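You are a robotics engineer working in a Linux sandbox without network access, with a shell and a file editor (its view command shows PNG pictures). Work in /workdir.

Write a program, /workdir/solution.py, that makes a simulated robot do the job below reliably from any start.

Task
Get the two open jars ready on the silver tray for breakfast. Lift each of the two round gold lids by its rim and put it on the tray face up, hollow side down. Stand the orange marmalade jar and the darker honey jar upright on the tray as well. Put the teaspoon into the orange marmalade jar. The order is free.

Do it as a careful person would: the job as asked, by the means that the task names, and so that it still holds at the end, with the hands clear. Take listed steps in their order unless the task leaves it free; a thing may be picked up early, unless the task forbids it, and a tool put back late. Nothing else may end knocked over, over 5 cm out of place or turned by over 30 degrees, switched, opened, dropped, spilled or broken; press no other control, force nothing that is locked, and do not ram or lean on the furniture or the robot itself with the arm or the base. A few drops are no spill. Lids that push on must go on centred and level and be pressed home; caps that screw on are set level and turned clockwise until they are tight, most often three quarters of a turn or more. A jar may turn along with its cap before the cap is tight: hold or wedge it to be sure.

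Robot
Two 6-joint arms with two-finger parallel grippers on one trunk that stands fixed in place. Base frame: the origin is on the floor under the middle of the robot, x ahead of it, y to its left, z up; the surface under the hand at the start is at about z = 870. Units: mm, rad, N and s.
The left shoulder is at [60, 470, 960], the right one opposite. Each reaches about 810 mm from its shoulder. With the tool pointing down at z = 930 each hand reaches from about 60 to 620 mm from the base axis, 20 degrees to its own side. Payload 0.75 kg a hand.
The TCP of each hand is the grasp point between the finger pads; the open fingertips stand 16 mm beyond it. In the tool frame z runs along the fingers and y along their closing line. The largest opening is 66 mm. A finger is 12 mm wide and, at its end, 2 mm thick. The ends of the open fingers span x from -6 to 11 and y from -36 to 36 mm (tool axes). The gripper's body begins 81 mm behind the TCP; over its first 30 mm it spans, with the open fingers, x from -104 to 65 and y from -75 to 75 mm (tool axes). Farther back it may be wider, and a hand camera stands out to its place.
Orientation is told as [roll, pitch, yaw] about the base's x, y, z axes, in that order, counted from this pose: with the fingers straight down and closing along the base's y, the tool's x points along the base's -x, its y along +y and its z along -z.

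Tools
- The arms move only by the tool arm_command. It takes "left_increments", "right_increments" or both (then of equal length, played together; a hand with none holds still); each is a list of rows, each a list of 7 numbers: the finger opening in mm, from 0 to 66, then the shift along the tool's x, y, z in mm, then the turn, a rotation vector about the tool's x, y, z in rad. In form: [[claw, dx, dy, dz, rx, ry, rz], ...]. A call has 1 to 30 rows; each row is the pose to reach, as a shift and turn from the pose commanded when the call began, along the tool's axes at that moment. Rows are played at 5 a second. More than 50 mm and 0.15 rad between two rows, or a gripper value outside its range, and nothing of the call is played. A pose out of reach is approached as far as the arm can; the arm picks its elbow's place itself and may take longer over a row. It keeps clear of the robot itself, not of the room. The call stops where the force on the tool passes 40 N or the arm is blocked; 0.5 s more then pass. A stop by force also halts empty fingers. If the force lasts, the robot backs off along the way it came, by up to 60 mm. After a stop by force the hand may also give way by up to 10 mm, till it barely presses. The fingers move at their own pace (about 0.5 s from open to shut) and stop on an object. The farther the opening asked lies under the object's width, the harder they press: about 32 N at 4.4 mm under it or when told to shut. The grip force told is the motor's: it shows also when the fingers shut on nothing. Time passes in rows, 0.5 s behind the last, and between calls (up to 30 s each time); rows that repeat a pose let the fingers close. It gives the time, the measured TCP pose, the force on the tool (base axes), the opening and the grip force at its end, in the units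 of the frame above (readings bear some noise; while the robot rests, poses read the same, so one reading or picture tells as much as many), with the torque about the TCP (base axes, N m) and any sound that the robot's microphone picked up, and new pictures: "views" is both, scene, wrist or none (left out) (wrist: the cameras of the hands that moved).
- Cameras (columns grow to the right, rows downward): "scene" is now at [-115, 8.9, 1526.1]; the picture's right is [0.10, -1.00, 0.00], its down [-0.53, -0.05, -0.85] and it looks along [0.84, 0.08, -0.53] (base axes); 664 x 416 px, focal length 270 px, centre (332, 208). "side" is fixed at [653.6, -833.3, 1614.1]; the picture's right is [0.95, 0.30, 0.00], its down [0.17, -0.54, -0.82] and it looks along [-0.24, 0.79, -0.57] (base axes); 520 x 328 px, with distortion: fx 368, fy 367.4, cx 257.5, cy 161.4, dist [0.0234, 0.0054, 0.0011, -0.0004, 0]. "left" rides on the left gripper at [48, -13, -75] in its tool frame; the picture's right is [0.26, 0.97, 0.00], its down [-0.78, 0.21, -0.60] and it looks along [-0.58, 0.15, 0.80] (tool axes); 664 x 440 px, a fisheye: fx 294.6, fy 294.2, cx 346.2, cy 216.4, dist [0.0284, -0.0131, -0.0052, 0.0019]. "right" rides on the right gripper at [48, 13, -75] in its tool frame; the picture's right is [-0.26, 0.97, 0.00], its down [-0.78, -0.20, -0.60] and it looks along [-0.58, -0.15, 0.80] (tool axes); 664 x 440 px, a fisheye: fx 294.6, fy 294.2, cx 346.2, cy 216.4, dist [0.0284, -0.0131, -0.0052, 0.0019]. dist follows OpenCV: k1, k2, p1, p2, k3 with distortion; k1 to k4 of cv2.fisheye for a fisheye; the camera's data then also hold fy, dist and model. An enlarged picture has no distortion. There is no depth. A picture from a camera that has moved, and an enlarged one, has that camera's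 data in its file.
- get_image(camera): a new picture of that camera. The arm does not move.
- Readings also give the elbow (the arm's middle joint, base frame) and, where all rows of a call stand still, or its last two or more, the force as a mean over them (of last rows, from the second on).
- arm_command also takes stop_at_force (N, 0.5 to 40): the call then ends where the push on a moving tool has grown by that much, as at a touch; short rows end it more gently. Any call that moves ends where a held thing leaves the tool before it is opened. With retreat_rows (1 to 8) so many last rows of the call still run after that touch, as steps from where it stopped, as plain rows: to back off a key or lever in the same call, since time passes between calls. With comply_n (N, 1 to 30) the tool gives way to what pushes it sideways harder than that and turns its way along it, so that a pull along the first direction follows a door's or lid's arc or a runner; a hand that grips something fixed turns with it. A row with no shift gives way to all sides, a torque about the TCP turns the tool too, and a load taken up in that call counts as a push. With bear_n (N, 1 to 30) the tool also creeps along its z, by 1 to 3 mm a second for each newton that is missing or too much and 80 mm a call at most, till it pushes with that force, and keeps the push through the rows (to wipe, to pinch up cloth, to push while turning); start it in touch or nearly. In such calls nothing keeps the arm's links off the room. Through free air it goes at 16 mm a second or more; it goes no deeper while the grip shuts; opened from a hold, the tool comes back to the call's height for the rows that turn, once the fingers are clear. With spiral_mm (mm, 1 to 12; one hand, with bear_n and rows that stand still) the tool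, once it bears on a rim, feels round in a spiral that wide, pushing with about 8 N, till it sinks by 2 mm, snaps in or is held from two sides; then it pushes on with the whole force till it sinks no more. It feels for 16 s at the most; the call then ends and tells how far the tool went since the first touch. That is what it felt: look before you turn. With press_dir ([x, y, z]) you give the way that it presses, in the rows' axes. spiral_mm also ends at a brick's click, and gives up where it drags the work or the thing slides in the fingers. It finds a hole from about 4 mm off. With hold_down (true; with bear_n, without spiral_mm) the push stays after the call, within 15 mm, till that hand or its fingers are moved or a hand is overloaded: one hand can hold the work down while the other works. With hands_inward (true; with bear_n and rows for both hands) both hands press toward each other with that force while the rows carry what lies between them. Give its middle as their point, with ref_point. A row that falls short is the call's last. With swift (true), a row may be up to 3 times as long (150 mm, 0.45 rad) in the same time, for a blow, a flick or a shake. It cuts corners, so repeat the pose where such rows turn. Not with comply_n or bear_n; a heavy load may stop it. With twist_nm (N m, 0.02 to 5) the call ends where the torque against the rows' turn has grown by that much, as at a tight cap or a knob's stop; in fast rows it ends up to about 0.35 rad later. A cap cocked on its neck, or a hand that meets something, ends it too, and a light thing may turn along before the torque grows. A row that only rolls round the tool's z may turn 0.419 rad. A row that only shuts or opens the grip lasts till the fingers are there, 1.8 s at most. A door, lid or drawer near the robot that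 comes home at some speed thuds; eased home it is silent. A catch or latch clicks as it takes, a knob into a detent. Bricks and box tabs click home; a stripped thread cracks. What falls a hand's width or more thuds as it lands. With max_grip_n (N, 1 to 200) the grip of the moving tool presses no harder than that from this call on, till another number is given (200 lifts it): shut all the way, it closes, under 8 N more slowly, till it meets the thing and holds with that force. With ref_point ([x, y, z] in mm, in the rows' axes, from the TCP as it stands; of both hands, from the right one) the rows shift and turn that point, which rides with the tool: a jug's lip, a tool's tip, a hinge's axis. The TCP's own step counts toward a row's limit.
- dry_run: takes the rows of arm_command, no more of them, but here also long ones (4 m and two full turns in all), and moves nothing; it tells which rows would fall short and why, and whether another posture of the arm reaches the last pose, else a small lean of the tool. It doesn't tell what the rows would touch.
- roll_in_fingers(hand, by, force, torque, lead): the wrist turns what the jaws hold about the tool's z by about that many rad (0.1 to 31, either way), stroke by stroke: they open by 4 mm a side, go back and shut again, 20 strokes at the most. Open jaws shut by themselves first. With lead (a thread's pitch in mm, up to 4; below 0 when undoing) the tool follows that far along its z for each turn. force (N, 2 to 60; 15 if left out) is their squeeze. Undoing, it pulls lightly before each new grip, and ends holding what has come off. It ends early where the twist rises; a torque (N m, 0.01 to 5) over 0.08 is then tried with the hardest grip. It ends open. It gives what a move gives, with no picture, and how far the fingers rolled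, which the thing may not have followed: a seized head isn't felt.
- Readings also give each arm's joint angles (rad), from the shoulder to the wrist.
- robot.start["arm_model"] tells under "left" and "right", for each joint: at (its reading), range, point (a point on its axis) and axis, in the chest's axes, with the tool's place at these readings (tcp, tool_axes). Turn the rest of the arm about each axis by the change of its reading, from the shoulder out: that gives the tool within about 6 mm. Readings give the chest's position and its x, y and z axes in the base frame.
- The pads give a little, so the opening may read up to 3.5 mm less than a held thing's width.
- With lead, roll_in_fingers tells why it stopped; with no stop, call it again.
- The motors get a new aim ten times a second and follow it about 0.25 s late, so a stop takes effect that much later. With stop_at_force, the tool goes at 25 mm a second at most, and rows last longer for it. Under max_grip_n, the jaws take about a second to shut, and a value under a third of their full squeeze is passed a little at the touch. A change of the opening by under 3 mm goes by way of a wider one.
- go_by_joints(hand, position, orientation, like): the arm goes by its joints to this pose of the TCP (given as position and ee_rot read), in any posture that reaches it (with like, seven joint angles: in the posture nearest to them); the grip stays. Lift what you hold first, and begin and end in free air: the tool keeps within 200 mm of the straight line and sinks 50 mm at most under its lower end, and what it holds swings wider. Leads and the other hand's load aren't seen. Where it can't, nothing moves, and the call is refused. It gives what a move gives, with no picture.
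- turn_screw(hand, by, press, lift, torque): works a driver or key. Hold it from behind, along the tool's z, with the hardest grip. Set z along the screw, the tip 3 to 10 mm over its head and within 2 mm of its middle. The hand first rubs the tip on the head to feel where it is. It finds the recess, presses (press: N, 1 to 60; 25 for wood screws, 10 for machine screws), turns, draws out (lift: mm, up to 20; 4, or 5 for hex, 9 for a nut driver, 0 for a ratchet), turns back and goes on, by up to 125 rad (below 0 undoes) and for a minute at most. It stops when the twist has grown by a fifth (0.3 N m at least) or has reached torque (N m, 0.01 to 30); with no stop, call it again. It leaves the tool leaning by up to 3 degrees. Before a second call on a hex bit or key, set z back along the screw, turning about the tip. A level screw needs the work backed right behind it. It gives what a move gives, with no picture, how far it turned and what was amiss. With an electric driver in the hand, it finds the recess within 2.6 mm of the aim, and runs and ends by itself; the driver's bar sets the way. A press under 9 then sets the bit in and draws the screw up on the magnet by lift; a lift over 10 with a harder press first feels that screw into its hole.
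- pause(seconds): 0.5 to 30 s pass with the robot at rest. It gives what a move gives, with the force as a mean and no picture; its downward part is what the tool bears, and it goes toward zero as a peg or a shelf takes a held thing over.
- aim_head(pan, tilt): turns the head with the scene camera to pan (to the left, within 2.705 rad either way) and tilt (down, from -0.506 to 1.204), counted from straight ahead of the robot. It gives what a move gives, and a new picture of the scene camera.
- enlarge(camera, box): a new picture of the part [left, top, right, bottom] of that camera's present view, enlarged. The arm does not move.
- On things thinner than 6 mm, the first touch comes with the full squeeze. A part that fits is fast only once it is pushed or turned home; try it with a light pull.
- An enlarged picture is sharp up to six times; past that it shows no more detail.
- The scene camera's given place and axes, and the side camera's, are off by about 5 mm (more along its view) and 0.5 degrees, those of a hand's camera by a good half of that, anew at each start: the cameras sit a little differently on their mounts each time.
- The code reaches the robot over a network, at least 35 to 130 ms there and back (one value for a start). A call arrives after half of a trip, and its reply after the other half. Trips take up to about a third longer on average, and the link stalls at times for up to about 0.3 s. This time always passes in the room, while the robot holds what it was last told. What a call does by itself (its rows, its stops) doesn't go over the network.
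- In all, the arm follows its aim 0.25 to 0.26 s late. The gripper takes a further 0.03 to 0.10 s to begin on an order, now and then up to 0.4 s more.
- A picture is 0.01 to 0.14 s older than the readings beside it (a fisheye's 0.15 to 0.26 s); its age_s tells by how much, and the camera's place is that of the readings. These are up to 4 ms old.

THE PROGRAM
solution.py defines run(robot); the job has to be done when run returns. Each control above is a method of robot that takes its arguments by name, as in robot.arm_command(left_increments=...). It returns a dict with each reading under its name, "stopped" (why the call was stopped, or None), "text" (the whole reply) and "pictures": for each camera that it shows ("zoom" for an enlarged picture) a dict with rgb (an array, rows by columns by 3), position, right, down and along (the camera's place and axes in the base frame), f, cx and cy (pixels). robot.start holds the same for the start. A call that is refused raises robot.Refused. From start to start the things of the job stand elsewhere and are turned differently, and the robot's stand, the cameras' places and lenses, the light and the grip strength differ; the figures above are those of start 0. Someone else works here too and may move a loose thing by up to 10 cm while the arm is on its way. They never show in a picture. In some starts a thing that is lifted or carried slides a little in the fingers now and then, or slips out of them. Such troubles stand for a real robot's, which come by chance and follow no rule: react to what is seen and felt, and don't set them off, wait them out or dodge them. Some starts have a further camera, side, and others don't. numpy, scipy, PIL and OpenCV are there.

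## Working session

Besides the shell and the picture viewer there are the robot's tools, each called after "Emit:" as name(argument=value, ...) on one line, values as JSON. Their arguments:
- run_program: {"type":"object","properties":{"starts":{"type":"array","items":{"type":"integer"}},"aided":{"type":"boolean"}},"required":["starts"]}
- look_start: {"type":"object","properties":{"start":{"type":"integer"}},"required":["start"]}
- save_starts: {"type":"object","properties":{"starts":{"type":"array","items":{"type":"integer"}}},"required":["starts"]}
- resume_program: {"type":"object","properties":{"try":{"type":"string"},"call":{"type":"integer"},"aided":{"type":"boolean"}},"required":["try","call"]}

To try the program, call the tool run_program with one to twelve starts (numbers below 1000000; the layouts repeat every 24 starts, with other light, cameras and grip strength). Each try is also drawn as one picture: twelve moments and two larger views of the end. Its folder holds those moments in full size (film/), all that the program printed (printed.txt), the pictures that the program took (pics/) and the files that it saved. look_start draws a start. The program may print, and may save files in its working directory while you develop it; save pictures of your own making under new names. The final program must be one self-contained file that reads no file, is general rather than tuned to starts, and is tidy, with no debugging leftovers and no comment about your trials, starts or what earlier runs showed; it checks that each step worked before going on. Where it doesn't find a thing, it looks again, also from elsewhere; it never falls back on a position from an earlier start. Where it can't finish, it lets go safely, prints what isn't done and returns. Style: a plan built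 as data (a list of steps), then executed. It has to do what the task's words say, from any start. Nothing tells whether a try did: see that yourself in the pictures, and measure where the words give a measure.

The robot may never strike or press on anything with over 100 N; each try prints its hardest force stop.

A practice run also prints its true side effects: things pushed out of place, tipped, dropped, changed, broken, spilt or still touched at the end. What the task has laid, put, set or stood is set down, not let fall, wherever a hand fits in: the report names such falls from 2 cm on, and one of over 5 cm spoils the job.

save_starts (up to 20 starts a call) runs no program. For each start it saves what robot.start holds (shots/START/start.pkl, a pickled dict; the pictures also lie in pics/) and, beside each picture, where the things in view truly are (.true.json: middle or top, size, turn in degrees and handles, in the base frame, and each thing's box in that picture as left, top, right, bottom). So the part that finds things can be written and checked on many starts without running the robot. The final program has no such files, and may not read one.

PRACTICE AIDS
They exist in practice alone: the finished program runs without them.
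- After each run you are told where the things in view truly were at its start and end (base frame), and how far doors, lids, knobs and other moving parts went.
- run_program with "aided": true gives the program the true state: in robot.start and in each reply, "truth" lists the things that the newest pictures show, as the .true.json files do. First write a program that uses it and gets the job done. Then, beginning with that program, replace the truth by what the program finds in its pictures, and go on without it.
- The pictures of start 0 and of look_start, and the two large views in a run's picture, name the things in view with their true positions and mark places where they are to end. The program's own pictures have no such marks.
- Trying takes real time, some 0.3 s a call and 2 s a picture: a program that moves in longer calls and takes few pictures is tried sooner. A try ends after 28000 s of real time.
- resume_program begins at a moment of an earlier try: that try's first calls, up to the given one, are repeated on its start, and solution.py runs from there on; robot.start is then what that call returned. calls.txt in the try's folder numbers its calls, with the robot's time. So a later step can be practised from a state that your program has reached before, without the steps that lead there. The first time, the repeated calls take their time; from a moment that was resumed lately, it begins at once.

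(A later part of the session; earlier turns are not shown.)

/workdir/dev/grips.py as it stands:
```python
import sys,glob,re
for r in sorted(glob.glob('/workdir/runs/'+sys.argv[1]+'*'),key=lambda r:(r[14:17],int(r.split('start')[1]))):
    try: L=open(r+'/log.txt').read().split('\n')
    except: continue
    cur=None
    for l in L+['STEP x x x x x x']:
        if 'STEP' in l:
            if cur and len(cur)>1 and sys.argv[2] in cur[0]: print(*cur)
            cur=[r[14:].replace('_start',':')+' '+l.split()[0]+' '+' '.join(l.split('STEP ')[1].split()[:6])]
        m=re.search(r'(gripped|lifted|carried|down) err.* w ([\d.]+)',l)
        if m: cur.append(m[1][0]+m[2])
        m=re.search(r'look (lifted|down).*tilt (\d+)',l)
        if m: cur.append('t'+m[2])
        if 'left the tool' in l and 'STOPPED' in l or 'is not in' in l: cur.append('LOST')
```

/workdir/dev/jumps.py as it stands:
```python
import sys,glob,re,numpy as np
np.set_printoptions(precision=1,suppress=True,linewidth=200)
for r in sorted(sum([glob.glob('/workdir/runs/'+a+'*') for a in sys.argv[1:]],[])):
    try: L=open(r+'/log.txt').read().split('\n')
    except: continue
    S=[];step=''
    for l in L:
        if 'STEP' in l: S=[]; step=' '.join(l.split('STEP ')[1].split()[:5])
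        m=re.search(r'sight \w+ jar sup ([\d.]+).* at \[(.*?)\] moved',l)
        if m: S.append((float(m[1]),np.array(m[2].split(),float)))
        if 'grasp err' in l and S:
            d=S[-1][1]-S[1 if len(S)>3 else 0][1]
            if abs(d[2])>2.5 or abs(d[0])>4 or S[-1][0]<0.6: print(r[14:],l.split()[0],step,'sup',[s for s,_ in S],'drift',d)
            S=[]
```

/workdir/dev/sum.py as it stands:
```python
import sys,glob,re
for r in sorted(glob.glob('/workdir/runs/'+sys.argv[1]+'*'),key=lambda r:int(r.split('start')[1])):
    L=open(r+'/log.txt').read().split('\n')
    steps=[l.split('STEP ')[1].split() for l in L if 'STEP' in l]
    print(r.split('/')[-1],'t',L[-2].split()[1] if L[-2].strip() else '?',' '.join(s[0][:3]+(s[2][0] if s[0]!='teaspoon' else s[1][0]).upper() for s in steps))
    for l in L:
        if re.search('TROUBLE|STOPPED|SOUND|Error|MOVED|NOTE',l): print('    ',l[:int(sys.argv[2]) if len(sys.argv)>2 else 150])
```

```bash
cd /workdir; python dev/sum.py 033 140; python dev/grips.py 033 jar; python dev/jumps.py 033
```

```text
033_start2 t 396 honR marL firR secL secR teaR
     146   288 MOVED orange marmalade jar [526.0, -84.0, 925.0] -> [545.0, -85.0, 925.0] yaw -149.0 -> -136.0 tilt 0
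033_start12 t 386 marR secR firR honR honR teaR
     112   224 STOPPED stopped in row 7 (right hand): the held thing left the tool; the commanded pose is now the measured one
     116   232 TROUBLE the right arm was stopped: stopped in row 7 (right hand): the held thing left the tool; the commanded pose is now the meas
033_start16 t 734 honR marL marL marL marL marL firL secR secL teaL
      62   131 STOPPED stopped in row 9 (left hand): the force on the tool passed its limit at 40 N (the readings are from after the stop); the c
      76   156 TROUBLE the left arm was stopped: stopped in row 9 (left hand): the force on the tool passed its limit at 40 N (the readings are f
      98   213 STOPPED stopped in row 11 (left hand): the force on the tool passed its limit at 40 N (the readings are from after the stop); the 
     112   238 TROUBLE the left arm was stopped: stopped in row 11 (left hand): the force on the tool passed its limit at 40 N (the readings are 
     136   294 STOPPED stopped in row 13 (left hand): the force on the tool passed its limit at 40 N (the readings are from after the stop); the 
     150   321 TROUBLE the left arm was stopped: stopped in row 13 (left hand): the force on the tool passed its limit at 40 N (the readings are 
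     172   378 STOPPED stopped in row 12 (left hand): the force on the tool passed its limit at 40 N (the readings are from after the stop); the 
     186   403 TROUBLE the left arm was stopped: stopped in row 12 (left hand): the force on the tool passed its limit at 40 N (the readings are 
     310   633 MOVED honey jar [558.0, 82.0, 922.0] -> [581.0, 89.0, 922.0] yaw -97.0 -> -123.0 tilt 0
     351   713 MOVED orange marmalade jar [639.0, 213.0, 925.0] -> [642.0, 218.0, 926.0] yaw -14.0 -> -14.0 tilt 0
033_start17 t 328 honR secL firR marL teaR
     151   288 MOVED teaspoon [332.0, -14.0, 877.0] -> [332.0, -13.0, 877.0] yaw 24.0 -> 24.0 tilt 5
033_start18 t 409 marL honR firL secR secL teaL teaL
     176   318 MOVED teaspoon [328.0, 232.0, 877.0] -> [339.0, 142.0, 877.0] yaw 17.0 -> 11.0 tilt 13
     180   323 TROUBLE the left hand does not see the teaspoon where it was
033_start19 t 347 firL secR honR marL teaL
033_start20 t 316 secL firR honR marL teaL
033_start21 t 366 firR marL honR secL teaL teaL
     146   268 MOVED teaspoon [405.0, 68.0, 877.0] -> [404.0, 68.0, 877.0] yaw 115.0 -> 115.0 tilt 6
     147   270 STOPPED stopped in row 6 (left hand): the held thing left the tool; the commanded pose is now the measured one
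     151   277 TROUBLE the left arm was stopped: stopped in row 6 (left hand): the held thing left the tool; the commanded pose is now the measur
     177   328 MOVED teaspoon [378.0, 45.0, 877.0] -> [379.0, 44.0, 877.0] yaw 142.0 -> 143.0 tilt 2
033_start22 t 426 firR marL honR marL secL marL teaL
      56   107 STOPPED stopped in row 7 (left hand): the held thing left the tool; the commanded pose is now the measured one
      60   114 TROUBLE the left arm was stopped: stopped in row 7 (left hand): the held thing left the tool; the commanded pose is now the measur
     111   216 STOPPED stopped in row 17 (left hand): the held thing left the tool; the commanded pose is now the measured one
     115   223 TROUBLE the left arm was stopped: stopped in row 17 (left hand): the held thing left the tool; the commanded pose is now the measu
033_start23 t 393 firR honR secL marL teaL teaL
     139   286 MOVED teaspoon [338.0, 113.0, 877.0] -> [337.0, 51.0, 877.0] yaw -152.0 -> -142.0 tilt 13
     143   291 TROUBLE the left hand does not see the teaspoon where it was
     178   364 MOVED orange marmalade jar [556.0, -55.0, 925.0] -> [564.0, -54.0, 925.0] yaw 57.0 -> 57.0 tilt 0
     189   387 NOTE missing ['teaspoon']
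033:2 7 honey jar right 45 0.0 0 g54.4 l52.4 t0 c52.4 d52.4 t0
033:2 36 marmalade jar left 75 0.0 0 g54.0 l54.0 t1 c54.0 d53.9 t1
033:12 7 marmalade jar right 65 0.0 60 g54.4 l54.4 t1 c54.4 d54.4 t1
033:12 98 honey jar right 75 0.0 0 g52.1 LOST
033:12 121 honey jar right 55 0.0 30 g52.7 l51.5 t0 c51.5 d51.5 t2
033:16 7 honey jar right 75 0.0 0 g53.0 l53.0 t1 c53.0 d53.0 t2
033:16 45 marmalade jar left 65 0.0 0 g54.1 l54.1 t0 d54.1 t2
033:16 81 marmalade jar left 75 0.0 0 g54.1 l54.1 t1 d54.1 t1
033:16 117 marmalade jar left 65 0.0 0 g54.6 l54.6 t0 d54.6 t1
033:16 155 marmalade jar left 75 0.0 0 g54.3 l54.3 t0 d54.3 t2
033:16 191 marmalade jar left 65 0.0 0 g54.4 l54.4 t0 c54.4 d54.4 t1
033:17 7 honey jar right 45 0.0 0 g52.7 l52.7 t0 c52.7 d52.7 t0
033:17 95 marmalade jar left 75 0.0 0 g53.9 l53.9 t0 c53.3 d53.3 t2
033:18 7 marmalade jar left 45 0.0 0 g54.7 l54.7 t1 c54.6 d54.6 t0
033:18 36 honey jar right 65 0.0 0 g52.1 l52.1 t0 c52.1 d52.1 t0
033:19 75 honey jar right 75 0.0 0 g53.1 l53.1 t0 c53.1 d53.1 t1
033:19 106 marmalade jar left 45 0.0 0 g54.7 l54.7 t0 c54.7 d54.7 t0
033:20 66 honey jar right 75 0.0 0 g52.3 l52.3 t1 c52.3 d52.3 t1
033:20 97 marmalade jar left 55 0.0 0 g54.6 l54.6 t0 c54.6 d54.6 t0
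033:21 36 marmalade jar left 65 0.0 0 g53.7 l53.2 t0 c53.2 d53.2 t1
033:21 66 honey jar right 75 0.0 0 g51.6 l51.6 t0 c51.6 d51.6 t2
033:22 44 marmalade jar left 55 0.0 0 g54.8 LOST
033:22 65 honey jar right 75 0.0 0 g52.3 l52.3 t0 c52.3 d52.2 t1
033:22 96 marmalade jar left 65 0.0 0 g55.1 l55.1 t0 LOST
033:22 149 marmalade jar left 45 0.0 30 g55.0 l55.0 t1 c55.0 d55.0 t0
033:23 36 honey jar right 45 0.0 0 g54.0 l53.3 t0 c53.3 d53.2 t0
033:23 95 marmalade jar left 75 0.0 0 g53.1 l53.1 t0 c53.1 d53.1 t1
033_start16 131 marmalade jar left 65 0.0 sup [0.86, 0.82, 0.72, 0.55, 0.61, 0.58] drift [  5.1 -10.7   0.8]
033_start16 205 marmalade jar left 65 0.0 sup [0.88, 0.9, 0.77, 0.51, 0.66, 0.67] drift [  4.9 -10.1   0.6]
033_start17 107 marmalade jar left 75 0.0 sup [0.83, 0.84, 0.83, 0.62, 0.61] drift [ -4.8 -13.   -0.1]
033_start18 54 honey jar right 65 0.0 sup [0.92, 0.89, 0.63, 0.69] drift [  5.5 -12.1   0.5]
033_start2 15 honey jar right 45 0.0 sup [0.93, 0.79, 0.74] drift [4.5 0.5 2.8]
033_start2 50 marmalade jar left 75 0.0 sup [0.95, 0.83, 0.73, 0.57, 0.6, 0.64] drift [ 9.  -4.2  0.5]
033_start20 105 marmalade jar left 55 0.0 sup [0.79, 0.78, 0.55] drift [ 0.5  0.5 -0.6]
033_start22 52 marmalade jar left 55 0.0 sup [0.88, 0.68, 0.59] drift [ 0.8 -0.4 -0.9]
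```

```bash
cd /workdir && L() { awk -v a=$2 -v b=$3 '$1>=a && $1<=b' runs/033_start$1/log.txt | cut -c1-${4:-175}; }; J() { awk -v a=$2 -v b=$3 '$1>=a && $1<=b' runs/033_start$1/joints.txt | cut -c1-150; }; L 12 106 121; J 12 108 113; echo; L 22 50 65; J 22 52 57; L 22 104 120; J 22 106 112
```

```text
107   214  sight honey jar sup 0.62 vis 0.56 cov 0.20 at [ 701.2 -628.7  874. ] moved [-0.2 -0.2  0.3] tilt [-1.9 -1.4] mount 1.00 true [704.0, -616.0] foot [870.0, 966.0] til
108   218   grasp err [-0.8  0.3 -0.7] deg [ 0.1 -0.1  0.1] w 66.1 F [-19.8   0.8   1.5] q [-0.25, 0.55, 1.62, -0.0, -0.38, 0.03]
110   220   gripped err [-0.7  0.9 -0.8] deg [-0.2  0.   0.3] w 52.1 F [ 0.8  0.4 -0.4] q [-0.25, 0.55, 1.62, -0.0, -0.37, 0.02]
112   224 STOPPED stopped in row 7 (right hand): the held thing left the tool; the commanded pose is now the measured one
116   232 TROUBLE the right arm was stopped: stopped in row 7 (right hand): the held thing left the tool; the commanded pose is now the measured one
121   240 scene hon [ 723. -624.][11. -7.] mar [ 715. -338.][16. -7.] sec [ 507. -334.][10. -7.] cup [ 864. -331.] tra [ 594. -376.][ 0. -4.] fir [ 613. -403.][12. -6.] tea [ 
121   240 STEP honey jar right 55 0.0 30 [ 481.6 -431.1  870. ]
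108 r n11 q  -246   554  1619    -1  -375    26 | lag     1     7    18    -1    -7    -1 | z 968.6 F [-19.8   0.8   1.5]
109 r n 2 q  -246   554  1619    -2  -372    24 | lag     0    27     6    -1     6    -2 | z 968.3 F [ 0.9  0.9 -0.9]
110 r n 4 q  -246   553  1618    -5  -371    20 | lag     0    27     5    -4     7    -6 | z 968.5 F [ 0.8  0.4 -0.4]
111 r n 7 q  -245   552  1582    -1  -338    24 | lag    -3    41    21    -3    10    -4 | z 979.1 F [-14.3  -0.9  -9. ]
112 r n 7 q  -242   551  1469     2  -240    21 | lag    -1    42    22    -1    -9    -3 | z 1012.5 F [-2.4 -0.7 -1.4]
113 r n 4 q  -241   552  1468     3  -244    25 | lag     1    28     6     1    -1     4 | z 1013.3 F [ 4.5  0.8 -0.9]

 51    97  sight marmalade jar sup 0.59 vis 0.73 cov 0.41 at [717.4 419.5 876.1] moved [ 1.1 -0.3 -0.4] tilt [-2.6 -3.6] mount 1.00 true [714.0, 420.0] foot [870.0, 973.0] til
 52   100   grasp err [-0.2 -0.8 -0. ] deg [ 0.2 -0.1  0.1] w 66.0 F [-19.5   0.8  -1. ] q [-0.09, 0.51, 1.42, -0.01, 0.21, 0.08]
 54   103   gripped err [-0.2 -0.4  0.3] deg [ 0.2 -0.   0.3] w 54.8 F [-1.7  1.   0. ] q [-0.09, 0.51, 1.41, -0.01, 0.21, 0.08]
 56   107 STOPPED stopped in row 7 (left hand): the held thing left the tool; the commanded pose is now the measured one
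 60   114 TROUBLE the left arm was stopped: stopped in row 7 (left hand): the held thing left the tool; the commanded pose is now the measured one
 65   121 scene fir [511.  -8.][6. 3.] hon [ 698. -212.][3. 3.] tra [562. 106.][2. 5.] sec [472. 365.][2. 4.] tea [358.  40.][0. 2.] mar [721. 424.][3. 5.] cup [888. 161.] 0.9
 65   121 STEP honey jar right 75 0.0 0 [605.4  -5.5 870. ]
52 l n11 q   -89   513  1416    -5   206    77 | lag     0     6    17    -5    -6    -1 | z 980.0 F [-19.5   0.8  -1. ]
53 l n 2 q   -89   513  1414    -6   209    80 | lag     0    28     5    -1     6     3 | z 980.2 F [ 0.7 -0.3 -3.4]
54 l n 4 q   -90   513  1414   -10   210    75 | lag    -1    28     5    -4     7    -2 | z 980.3 F [-1.7  1.   0. ]
55 l n 7 q   -86   512  1380     0   241    74 | lag    -2    42    21     1     8    -1 | z 990.8 F [-12.8   0.5 -10.5]
56 l n 7 q   -87   511  1269    -3   331    76 | lag     0    42    17    -2   -10     1 | z 1027.3 F [11.9  0.5  4.5]
57 l n 4 q   -87   511  1269    -3   333    76 | lag     0    28     7    -1     5     0 | z 1026.8 F [6.8 0.4 2.5]
105   202  sight marmalade jar sup 0.74 vis 0.67 cov 0.26 at [719.  416.4 876.6] moved [0.3 0.4 0.4] tilt [-2.6 -3.6] mount 1.00 true [718.0, 419.0] foot [870.0, 973.0] tilt 0
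106   205   grasp err [-0.5  1.  -0.2] deg [-0.3 -0.1  0.2] w 65.4 F [-18.4   0.8   0.2] q [-0.09, 0.51, 1.54, -0.0, -0.08, 0.07]
108   208   gripped err [-0.3  0.2  0.1] deg [-0.2  0.  -0.1] w 55.1 F [ 2.7 -0.7  0.6] q [-0.09, 0.51, 1.53, 0.01, -0.08, 0.07]
110   212   lifted err [-0.1  1.3  3.1] deg [-0.1 -0.3  0.4] w 55.1 F [-14.2   1.5  -9.6] q [-0.09, 0.51, 1.39, -0.01, 0.06, 0.07]
110   212   look lifted true [735.0, 418.0] foot [912.0, 1016.0] tilt 0 yaw -158.0
111   216 STOPPED stopped in row 17 (left hand): the held thing left the tool; the commanded pose is now the measured one
115   223 TROUBLE the left arm was stopped: stopped in row 17 (left hand): the held thing left the tool; the commanded pose is now the measured one
120   230 scene fir [511.  -8.][6. 3.] hon [607.  -6.][8. 3.] tra [562. 106.][2. 5.] sec [472. 365.][2. 4.] tea [358.  40.][0. 2.] mar [726. 342.][3. 4.] cup [890. 161.] 0.99 
120   230 STEP second lid left 25 0.0 0 [533.7 133.7 870. ]
106 l n11 q   -90   510  1535     0   -84    65 | lag     1     6    17     0    -4    -7 | z 979.4 F [-18.4   0.9   0.2]
107 l n 2 q   -90   510  1533    -2   -80    66 | lag     0    27     5    -1     7     1 | z 979.6 F [ 2.1  0.8 -1.6]
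108 l n 4 q   -89   510  1533     5   -80    70 | lag     1    27     5     6     7     5 | z 979.7 F [ 2.7 -0.7  0.6]
109 l n 7 q   -89   509  1503     4   -59    69 | lag     5    41    25     4    -1    -1 | z 990.2 F [-12.    0.7 -10.3]
110 l n 7 q   -90   506  1387    -5    65    67 | lag    -1    40    19    -6    12    -2 | z 1022.8 F [-14.2   1.5  -9.6]
111 l n34 q  -304   468  1413    -4    43    68 | lag   291    68   -41    -4    26    -3 | z 1039.7 F [-12.1   0.4  -3.9]
112 l n 4 q  -303   468  1412    -2    43    71 | lag     1    27     6     1     4     3 | z 1040.1 F [-5.5 -0.2  0.4]
```

```bash
cd /workdir && L() { awk -v a=$2 -v b=$3 '$1>=a && $1<=b' runs/033_start$1/log.txt | cut -c1-${4:-175}; }; J() { awk -v a=$2 -v b=$3 '$1>=a && $1<=b' runs/033_start$1/joints.txt | cut -c1-150; }; L 16 45 66; J 16 58 64; grep STEP runs/033_start16/log.txt; L 16 205 215;  J 16 206 211
```

```text
 45    99 scene hon [556.  89.][-2.  7.] cup [895. 199.] tea [395. 337.][-2.  9.] tra [600. 154.][-10.   9.] fir [518. 415.][-2. 10.] mar [729. 426.][ 2. 10.] sec [ 511. -107.
 45    99 STEP marmalade jar left 65 0.0 0 [642. 224. 870.]
 48   110  sight marmalade jar sup 0.85 vis 0.87 cov 0.61 at [725.2 415.9 863.7] moved [ -3.9 -10.1  -6.3] tilt [ 0.2 -4.6] mount 0.98 true [727.0, 416.0] foot [870.0, 973.0] 
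 50   112  sight marmalade jar sup 0.88 vis 0.95 cov 0.60 at [725.5 415.5 865.4] moved [ 0.3 -0.4  1.7] tilt [-0.1 -5.2] mount 0.98 true [727.0, 416.0] foot [870.0, 973.0] til
 52   114  sight marmalade jar sup 0.72 vis 0.83 cov 0.57 at [726.3 414.3 866.4] moved [ 0.9 -1.1  1. ] tilt [-0.5 -5. ] mount 0.98 true [727.0, 416.0] foot [870.0, 973.0] til
 54   117  sight marmalade jar sup 0.59 vis 0.58 cov 0.58 at [726.9 402.6 865.8] moved [  0.5 -11.7  -0.6] tilt [-0.6 -4. ] mount 0.98 true [727.0, 416.0] foot [870.0, 973.0] 
 56   119  sight marmalade jar sup 0.70 vis 0.61 cov 0.53 at [728.4 404.7 866.3] moved [1.5 2.  0.5] tilt [-1.  -4.1] mount 0.98 true [727.0, 416.0] foot [870.0, 973.0] tilt 0
 57   122   grasp err [-0.4  1.2  1. ] deg [-0.1  0.2  0.2] w 66.1 F [-20.3  -1.7   0.6] q [-0.11, 0.56, 1.45, -0.0, -0.02, 0.08]
 59   124   gripped err [-0.3  1.5  1.2] deg [0.  0.1 0.2] w 54.1 F [ 2.4 -0.3  0.8] q [-0.11, 0.56, 1.45, -0.0, -0.02, 0.08]
 61   128   lifted err [ 0.5 -0.5  0.6] deg [-0.1 -0.2  0.2] w 54.1 F [-13.7  -2.3 -11.6] q [-0.11, 0.56, 1.31, -0.0, 0.12, 0.08]
 61   128   look lifted true [744.0, 415.0] foot [910.0, 1014.0] tilt 0 yaw 5.0
 62   131 STOPPED stopped in row 9 (left hand): the force on the tool passed its limit at 40 N (the readings are from after the stop); the commanded pose is now the measured o
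58 l n 2 q  -106   563  1453     0   -22    80 | lag     1    28     7     1     3     3 | z 970.6 F [ 1.7 -0.3 -2.2]
59 l n 4 q  -106   563  1453    -1   -23    79 | lag     1    28     7     0     2     2 | z 970.7 F [ 2.4 -0.4  0.8]
60 l n 7 q  -103   564  1419     2    -5    81 | lag    -1    44    20     0    10     2 | z 982.4 F [-12.7   0.3  -9.2]
61 l n 7 q  -107   564  1309    -2   115    78 | lag    -4    44    22    -7     7    -3 | z 1011.3 F [-13.7  -2.3 -11.6]
62 l n24 q  -185   563  1352    -1   100    78 | lag   257   168  -124    -3    72     1 | z 994.4 F [-9.3  1.  -4.2]
63 l n12 q  -105   563  1310     0   112    82 | lag    -2    44    23     1     2     4 | z 1011.9 F [-13.8  -1.  -10.6]
64 l n 6 q  -103   563  1391    -1    22    85 | lag     2    44    -2    -1     7     3 | z 990.4 F [ 2.  -0.6 -4.3]
  7    10 STEP honey jar right 75 0.0 0 [544.  84. 870.]
 45    99 STEP marmalade jar left 65 0.0 0 [642. 224. 870.]
 81   164 STEP marmalade jar left 75 0.0 0 [642. 224. 870.]
117   246 STEP marmalade jar left 65 0.0 0 [642. 224. 870.]
155   329 STEP marmalade jar left 75 0.0 0 [642. 224. 870.]
191   411 STEP marmalade jar left 65 0.0 0 [642. 224. 870.]
228   493 STEP first lid left 25 0.0 0 [544. 266. 870.]
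258   544 STEP second lid right 25 0.0 0 [405.   0. 870.]
295   602 STEP second lid left 25 0.0 0 [544. 168. 870.]
326   656 STEP teaspoon left 0 0.0 0.0 None
205   452   grasp err [-1.8  1.3  0.8] deg [-0.1  0.1 -0.2] w 65.8 F [-19.6   1.7   1.4] q [0.01, 0.54, 1.49, 0.01, -0.04, 0.08]
207   455   gripped err [-1.7  1.   1. ] deg [ 0.1  0.1 -0.3] w 54.4 F [ 1.9 -0.9  1. ] q [0.01, 0.54, 1.49, 0.01, -0.04, 0.08]
209   459   lifted err [ 0.4 -1.   1.1] deg [ 0.1 -0.3  0.1] w 54.4 F [-14.7  -0.  -10.7] q [0.0, 0.54, 1.35, -0.0, 0.1, 0.08]
209   459   look lifted true [740.0, 492.0] foot [911.0, 1015.0] tilt 0 yaw 11.0
211   466   carried err [ 0.6 -1.1 -0.4] deg [ 0.3 -0.2  0. ] w 54.4 F [25.8 -0.5 -9.4] q [-0.45, 0.46, 1.49, -0.0, 0.04, 0.08]
211   466   look carried true [658.0, 204.0] foot [911.0, 1014.0] tilt 0 yaw -15.0
206 l n 2 q     9   540  1493     8   -39    82 | lag     0    28     6     4     3     2 | z 970.6 F [ 1.4 -0.7 -2.5]
207 l n 4 q     8   540  1494     8   -40    85 | lag     0    27     7     4     3     4 | z 970.7 F [ 1.9 -0.9  1. ]
208 l n 7 q     7   540  1461     2   -16    82 | lag     4    43    21     0     4     3 | z 981.3 F [-11.3   4.  -10.3]
209 l n 7 q     4   539  1350    -3    98    81 | lag    -4    43    22    -5     6    -1 | z 1011.8 F [-14.7  -0.  -10.7]
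211 l n31 q  -445   462  1486    -4    41    83 | lag     0    69     6    -5    13     2 | z 1010.3 F [25.8 -0.4 -9.4]
```

```bash
cd /workdir && L() { awk -v a=$2 -v b=$3 '$1>=a && $1<=b' runs/033_start$1/log.txt | cut -c1-${4:-175}; }; J() { awk -v a=$2 -v b=$3 '$1>=a && $1<=b' runs/033_start$1/joints.txt | cut -c1-150; }; grep STEP runs/033_start2/log.txt; L 2 128 156 230;  J 2 143 148; echo; L 16 295 320 230; J 16 307 312
```

```text
  7    10 STEP honey jar right 45 0.0 0 [ 625.1 -191.8  870. ]
 36    88 STEP marmalade jar left 75 0.0 0 [534.  -87.3 870. ]
 72   153 STEP first lid right 25 0.0 0 [ 485.4 -182.3  870. ]
101   202 STEP second lid left 25 0.0 0 [365.   0. 870.]
133   256 STEP second lid right 25 -0.5 0 [ 553.3 -215.   870. ]
163   312 STEP teaspoon right 8 0.0 0.0 None
133   256 scene cup [856. -53.] tea [322.  82.][ 6. -4.] sec [360.  -6.][ 6. -3.] hon [ 632. -183.][ 8. -6.] fir [ 491. -178.][ 8. -5.] tra [ 600. -148.][ 4. -7.] mar [536. -89.][10. -5.] 0.98 /0.73/1.0 0.64 /0.67/1.0 0.53 /0.78/0
133   256 STEP second lid right 25 -0.5 0 [ 553.3 -215.   870. ]
136   269  sight second lid sup 1.00 vis 1.00 cov 0.88 at [360.5 -18.8 868.7] moved [  0.7 -13.1  -1.3] tilt [2.1 1.5] mount 1.00 true [354.0, -3.0] foot [870.0, 884.0] tilt 0 yaw 158.0
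138   271  sight second lid sup 0.98 vis 1.00 cov 0.97 at [360.9 -16.5 868. ] moved [ 0.4  2.3 -0.8] tilt [2.5 1.3] mount 1.00 true [354.0, -3.0] foot [870.0, 884.0] tilt 0 yaw 158.0
140   272  sight second lid sup 0.97 vis 1.00 cov 0.99 at [360.5 -15.1 867.6] moved [-0.4  1.5 -0.4] tilt [2.6 1.2] mount 1.00 true [354.0, -3.0] foot [870.0, 884.0] tilt 0 yaw 158.0
141   274   grasp err [-0.8 -0.2 -0.2] deg [-0.1  0.3  0.1] w 66.1 F [-16.4  -1.1   0.9] q [1.07, 0.51, 1.47, 0.25, 0.8, 0.35]
143   277   gripped err [-0.8 -0.4 -0.1] deg [-0.1  0.3  0. ] w 59.3 F [ 2.8 -0.4  0. ] q [1.07, 0.51, 1.47, 0.25, 0.8, 0.35]
145   281   lifted err [-0.1  0.4 -1.2] deg [ 0.1  0.3 -0.1] w 59.3 F [-1.2 -1.  -9.2] q [1.07, 0.47, 1.42, 0.25, 0.9, 0.34]
145   281   look lifted true [355.0, -4.0] foot [905.0, 920.0] tilt 0 yaw 158.0
146   288 MOVED orange marmalade jar [526.0, -84.0, 925.0] -> [545.0, -85.0, 925.0] yaw -149.0 -> -136.0 tilt 0
146   288   carried err [0.  0.1 0.3] deg [-0.2  0.   0.2] w 59.3 F [-0.4  0.7  3.1] q [0.55, 0.49, 1.39, 0.26, 0.9, 0.34]
146   288   look carried true [554.0, -217.0] foot [906.0, 921.0] tilt 0 yaw 128.0
153   298   touch [  0.1  -2.7  -6.4  -9.  -12.2 -12.5 -12.5]
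154   299   down err [ 3.2 -0.5 -0.7] deg [-0.4 -1.2  0.2] w 59.3 F [-1.2  0.7 -2.7] q [0.55, 0.53, 1.44, 0.25, 0.79, 0.34]
154   299   look down true [557.0, -216.0] foot [874.0, 888.0] tilt 0 yaw 128.0
143 r n 4 q  1072   513  1472   247   801   353 | lag     0    25     7     1     0     1 | z 887.1 F [ 2.8 -0.7  0. ]
144 r n 7 q  1072   502  1458   247   828   354 | lag     0    48     5     0     7     2 | z 896.1 F [-1.3  0.2 -8.1]
145 r n 7 q  1072   470  1420   252   896   345 | lag     0    48     9    -1     3     4 | z 921.9 F [-1.3 -0.9 -9.2]
146 r n30 q   545   488  1387   255   905   336 | lag     4     6    12     2    -2    -2 | z 923.4 F [-0.4  0.7  3.1]
147 r n 5 q   545   510  1420   244   851   347 | lag     0     6     1    -6     6     3 | z 903.2 F [2.3 0.8 5.2]
148 r n 3 q   545   515  1422   244   845   348 | lag     0     5    -3    -6    10     1 | z 900.4 F [ 3.  -0.2  5.8]

295   602 scene hon [556.  89.][-2.  7.] cup [895. 199.] tea [395. 337.][-2.  9.] tra [600. 154.][-10.   9.] sec [403.   2.][-7.  8.] mar [642. 222.][3. 9.] fir [550. 264.][ 1. 10.] 0.91 /0.64/1.0 0.56 /0.75/1.0 0.42 /0.98/1.0 0.9
295   602 STEP second lid left 25 0.0 0 [544. 168. 870.]
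298   614  sight second lid sup 0.99 vis 1.00 cov 0.99 at [414.2  -3.7 864.2] moved [10.7 -6.1 -5.8] tilt [ 0.7 -3.6] mount 1.00 true [410.0, -6.0] foot [870.0, 884.0] tilt 0 yaw -164.0
300   616  sight second lid sup 0.97 vis 1.00 cov 0.99 at [413.7  -3.6 863.8] moved [-0.5  0.2 -0.3] tilt [ 1.  -4.3] mount 1.00 true [410.0, -6.0] foot [870.0, 884.0] tilt 0 yaw -164.0
302   618  sight second lid sup 0.92 vis 1.00 cov 1.00 at [411.3  -7.  865.3] moved [-2.3 -3.5  1.5] tilt [ 1.  -4.3] mount 1.00 true [410.0, -6.0] foot [870.0, 884.0] tilt 0 yaw -164.0
304   619  sight second lid sup 0.90 vis 1.00 cov 0.99 at [410.7  -6.9 865.5] moved [-0.6  0.1  0.2] tilt [ 1.1 -4.4] mount 1.00 true [410.0, -6.0] foot [870.0, 884.0] tilt 0 yaw -164.0
305   621   grasp err [-0.3  0.2  0.3] deg [ 0.  -0.1  0.1] w 66.1 F [-20.8  -0.1   0.9] q [-0.94, 0.62, 1.29, -0.0, 0.81, 0.18]
307   624   gripped err [-0.2  0.2  0.5] deg [-0.  -0.2  0.1] w 57.8 F [ 2.1  0.  -0.5] q [-0.94, 0.62, 1.29, -0.0, 0.81, 0.18]
309   628   lifted err [-1.7  0.  -4.3] deg [0.1 0.3 0. ] w 57.8 F [-1.7  0.2 -9.8] q [-0.94, 0.58, 1.25, -0.0, 0.9, 0.18]
309   628   look lifted true [409.0, -4.0] foot [902.0, 917.0] tilt 0 yaw -164.0
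310   633 MOVED honey jar [558.0, 82.0, 922.0] -> [581.0, 89.0, 922.0] yaw -97.0 -> -123.0 tilt 0
310   633   carried err [0.9 0.4 0.1] deg [ 0.  -0.1 -0.1] w 57.7 F [16.9 -0.5 -3.1] q [-0.56, 0.55, 1.29, 0.0, 0.88, 0.18]
310   633   look carried true [552.0, 162.0] foot [906.0, 920.0] tilt 0 yaw -143.0
316   642   touch [  3.   -2.3  -6.4 -10.3 -11.8 -12.2]
317   643   down err [ 1.8 -0.5 -0.1] deg [-0.1 -0.9  0.2] w 57.7 F [-13.1  -0.8  -3.4] q [-0.57, 0.58, 1.35, 0.0, 0.77, 0.18]
317   643   look down true [554.0, 161.0] foot [874.0, 888.0] tilt 0 yaw -142.0
307 l n 4 q  -938   621  1294    -1   806   179 | lag     0    27     8     0    -1     0 | z 885.5 F [ 2.1  0.  -0.5]
308 l n 7 q  -938   614  1283    -2   831   180 | lag     0    50    18    -2    -6     1 | z 891.5 F [ 0.9  0.2 -9.8]
309 l n 7 q  -938   584  1246    -2   898   181 | lag     0    48    26    -2   -11     1 | z 917.2 F [-1.7  0.2 -9.8]
310 l n23 q  -565   548  1295     1   880   183 | lag    -2    49    -3     1     6     2 | z 921.6 F [16.9 -0.5 -3.1]
311 l n 5 q  -564   566  1324     2   830   182 | lag     1     4    -3     0    10    -1 | z 904.5 F [ 4.  -0.5  5.5]
312 l n 4 q  -564   574  1329     1   817   181 | lag     0     7    -4     0     8    -1 | z 899.2 F [-0.6 -0.4  5.6]
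```

```bash
cd /workdir && L() { awk -v a=$2 -v b=$3 '$1>=a && $1<=b' runs/033_start$1/log.txt | cut -c1-${4:-175}; }; L 16 327 362 165; echo; L 23 152 192 165; echo; L 21 138 152; grep -h "pair" runs/033*/log.txt | cut -c1-60 | tr '\n' ';'
```

```text
329   672  sight marmalade jar sup 0.82 vis 1.00 cov 0.81 at [639.  208.1 873.2] moved [ -2.7 -13.6   3.2] tilt [-2.2  2.9] mount 1.00 true [639.0, 213.0] foot [874.
331   674  sight marmalade jar sup 0.72 vis 1.00 cov 0.79 at [640.8 208.5 873.8] moved [1.7 0.3 0.6] tilt [-3.   2.4] mount 1.00 true [639.0, 213.0] foot [874.0, 977
336   684  spoon 0.76 [396. 339. 862.] moved [ 1.  2. -8.] yaw -110.3 true [397.0, 328.0] foot [870.0, 884.0] tilt 0 yaw -106.0
338   687  spoon 0.73 [394. 330. 860.] moved [-2. -9. -2.] yaw -109.5 true [397.0, 328.0] foot [870.0, 884.0] tilt 0 yaw -106.0
342   693   touch [ 0.7 -3.3 -3.9 -3.9]
344   695   spoon gripped err [ 1.6  0.  10.3] deg [ 0.2 -0.8  0.1] w 7.9 F [ 2.6  0.7 -0.6] q [-0.29, 0.16, 1.97, -0.01, 0.99, 1.62]
345   697   look spoon lifted true [396.0, 329.0] foot [898.0, 913.0] tilt 1 yaw -106.0
348   706   pair 1.25 tilt 76 [ 0.  -0.  16.3] true [666.0, 233.0] foot [1014.0, 1156.0] tilt 80 yaw -143.0
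349   708   dip err [ 1.4  1.2 -0.9] deg [ 0.2  0.2 -0. ] w 7.9 F [23.5  0.   0.5] q [-0.38, 0.35, 1.48, 0.0, -0.01, 2.97]
349   708   look dip true [659.0, 240.0] foot [990.0, 1132.0] tilt 80 yaw -143.0
350   710   dip err [-0.3 -3.6  3.1] deg [-0.  -0.3 -0.3] w 7.9 F [ 3.1 -0.   6.5] q [-0.39, 0.36, 1.58, -0.0, -0.13, 2.97]
350   710   look dip true [650.0, 234.0] foot [960.0, 1102.0] tilt 81 yaw -140.0
351   713 MOVED orange marmalade jar [639.0, 213.0, 925.0] -> [642.0, 218.0, 926.0] yaw -14.0 -> -14.0 tilt 0
351   713   dip err [ 0.6 -2.7  1.6] deg [-0.1 -0.  -0.4] w 7.9 F [0.3 0.8 6.9] q [-0.4, 0.46, 1.67, 0.0, -0.31, 2.97]
351   713   look dip true [650.0, 231.0] foot [889.0, 1032.0] tilt 81 yaw -139.0
356   721   look spoon left true [653.0, 219.0] foot [875.0, 1015.0] tilt 76 yaw -178.0
362   734 scene hon [580.  96.][-1.  7.] cup [895. 199.] tea [646. 226.][-7.  7.] tra [600. 154.][-10.   9.] sec [554. 170.][0. 9.] mar [646. 226.][ 3. 10.] fir [550

152   319  sight marmalade jar sup 0.81 vis 1.00 cov 0.86 at [572.9 -48.6 884.2] moved [19.6  5.7 14.2] tilt [-2.5 -4.6] mount 1.00 true [556.0, -55.0] foot [874.0, 
154   321  sight marmalade jar sup 0.76 vis 1.00 cov 0.85 at [574.1 -49.1 883.9] moved [ 1.2 -0.5 -0.3] tilt [-3.  -4.5] mount 1.00 true [556.0, -55.0] foot [874.0, 
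159   331  spoon 0.68 [331.  42. 872.] moved [-4. -8.  2.] yaw -145.2 true [337.0, 51.0] foot [867.0, 888.0] tilt 13 yaw -142.0
161   333  spoon 0.71 [331.  44. 876.] moved [0. 2. 4.] yaw -145.2 true [337.0, 51.0] foot [867.0, 888.0] tilt 13 yaw -142.0
169   344   touch [ -2.3  -3.6  -7.8 -10.3 -15.  -17.8 -18.  -18.1]
171   347   spoon gripped err [ 1.   0.6 -3.5] deg [ 0.1 -0.7  0.1] w 7.2 F [-2.5 -0.3  0.3] q [-0.92, 0.59, 1.28, -0.0, 1.26, 1.61]
172   349   look spoon lifted true [338.0, 50.0] foot [896.0, 916.0] tilt 10 yaw -143.0
175   357   pair 0.72 tilt 76 [ 3.  1. 16.] true [585.0, -59.0] foot [1012.0, 1151.0] tilt 71 yaw 170.0
176   359   dip err [0.7 0.3 0.1] deg [0.  0.1 0.2] w 7.2 F [32.5  0.3  3.1] q [-0.78, 0.73, 0.82, -0.0, 0.27, 2.97]
176   359   look dip true [583.0, -53.0] foot [985.0, 1124.0] tilt 71 yaw 170.0
177   361   dip err [ 1.5 -0.  -0. ] deg [ 0.1  0.1 -0. ] w 7.2 F [29.  -0.9  0.7] q [-0.78, 0.71, 0.96, 0.0, 0.14, 2.97]
177   361   look dip true [575.0, -53.0] foot [951.0, 1090.0] tilt 71 yaw 169.0
178   364 MOVED orange marmalade jar [556.0, -55.0, 925.0] -> [564.0, -54.0, 925.0] yaw 57.0 -> 57.0 tilt 0
178   364   dip err [-0.3 -0.4  1.8] deg [-0.1  0.1 -0.1] w 7.2 F [ 1.1 -1.6  5.6] q [-0.78, 0.75, 1.11, 0.0, -0.05, 2.97]
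178   364   look dip true [574.0, -50.0] foot [884.0, 1023.0] tilt 71 yaw 170.0
183   373   look spoon left true [571.0, -52.0] foot [874.0, 1012.0] tilt 71 yaw 158.0
189   387 NOTE missing ['teaspoon']
192   393 scene mar [560. -53.][-4.  1.] hon [ 622. -164.][-2.  3.] cup [834. -57.] fir [ 501. -155.][0. 2.] tra [ 580. -120.][-6.  5.] sec [472. -64.][1. 1.] tea [5

138   258  spoon 0.77 [403.5  72.5 870. ] moved [ 2.  0. -2.] yaw 115.2 true [405.0, 68.0] foot [870.0, 884.0] tilt 0 yaw 115.0
144   266   touch [  1.1  -4.9  -7.4 -11.1 -12.7 -12.8]
146   268 MOVED teaspoon [405.0, 68.0, 877.0] -> [404.0, 68.0, 877.0] yaw 115.0 -> 115.0 tilt 6
146   268   spoon gripped err [ 1.5 -0.5  1.4] deg [-0.  -0.9 -0.1] w 7.1 F [6.7 0.4 0.2] q [-0.86, 0.71, 1.08, 0.05, 1.2, -2.9]
147   270 STOPPED stopped in row 6 (left hand): the held thing left the tool; the commanded pose is now the measured one
151   277   look spoon left true [378.0, 45.0] foot [867.0, 888.0] tilt 13 yaw 142.0
151   277 TROUBLE the left arm was stopped: stopped in row 6 (left hand): the held thing left the tool; the commanded pose is now the measured one
180   358   pair 1.37 tilt 71 [ 6.   0.  16.1] true [722.0, ;348   706   pair 1.25 tilt 76 [ 0.  -0.  16.3] true [666.0, ;156   301   pair 1.28 tilt 76 [ 6.  -1.  15.8] true [593.0, ;212   383   pair 1.21 tilt 71 [ 3.  1. 16.] true [622.0, 204;162   318   pair 1.31 tilt 71 [ 3.  0. 16.] true [625.0, 152;187   368   pair 0.90 tilt 80 [ 3. -0. 16.] true [563.0, -88;150   290   pair 1.13 tilt 75 [ 0.   0.  16.1] true [670.0, ;181   337   pair 1.17 tilt 69 [ 6.  -0.  16.3] true [649.0, ;207   400   pair 0.68 tilt 77 [ 3.  1. 16.] true [644.0, 155;175   357   pair 0.72 tilt 76 [ 3.  1. 16.] true [585.0, -59;
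```

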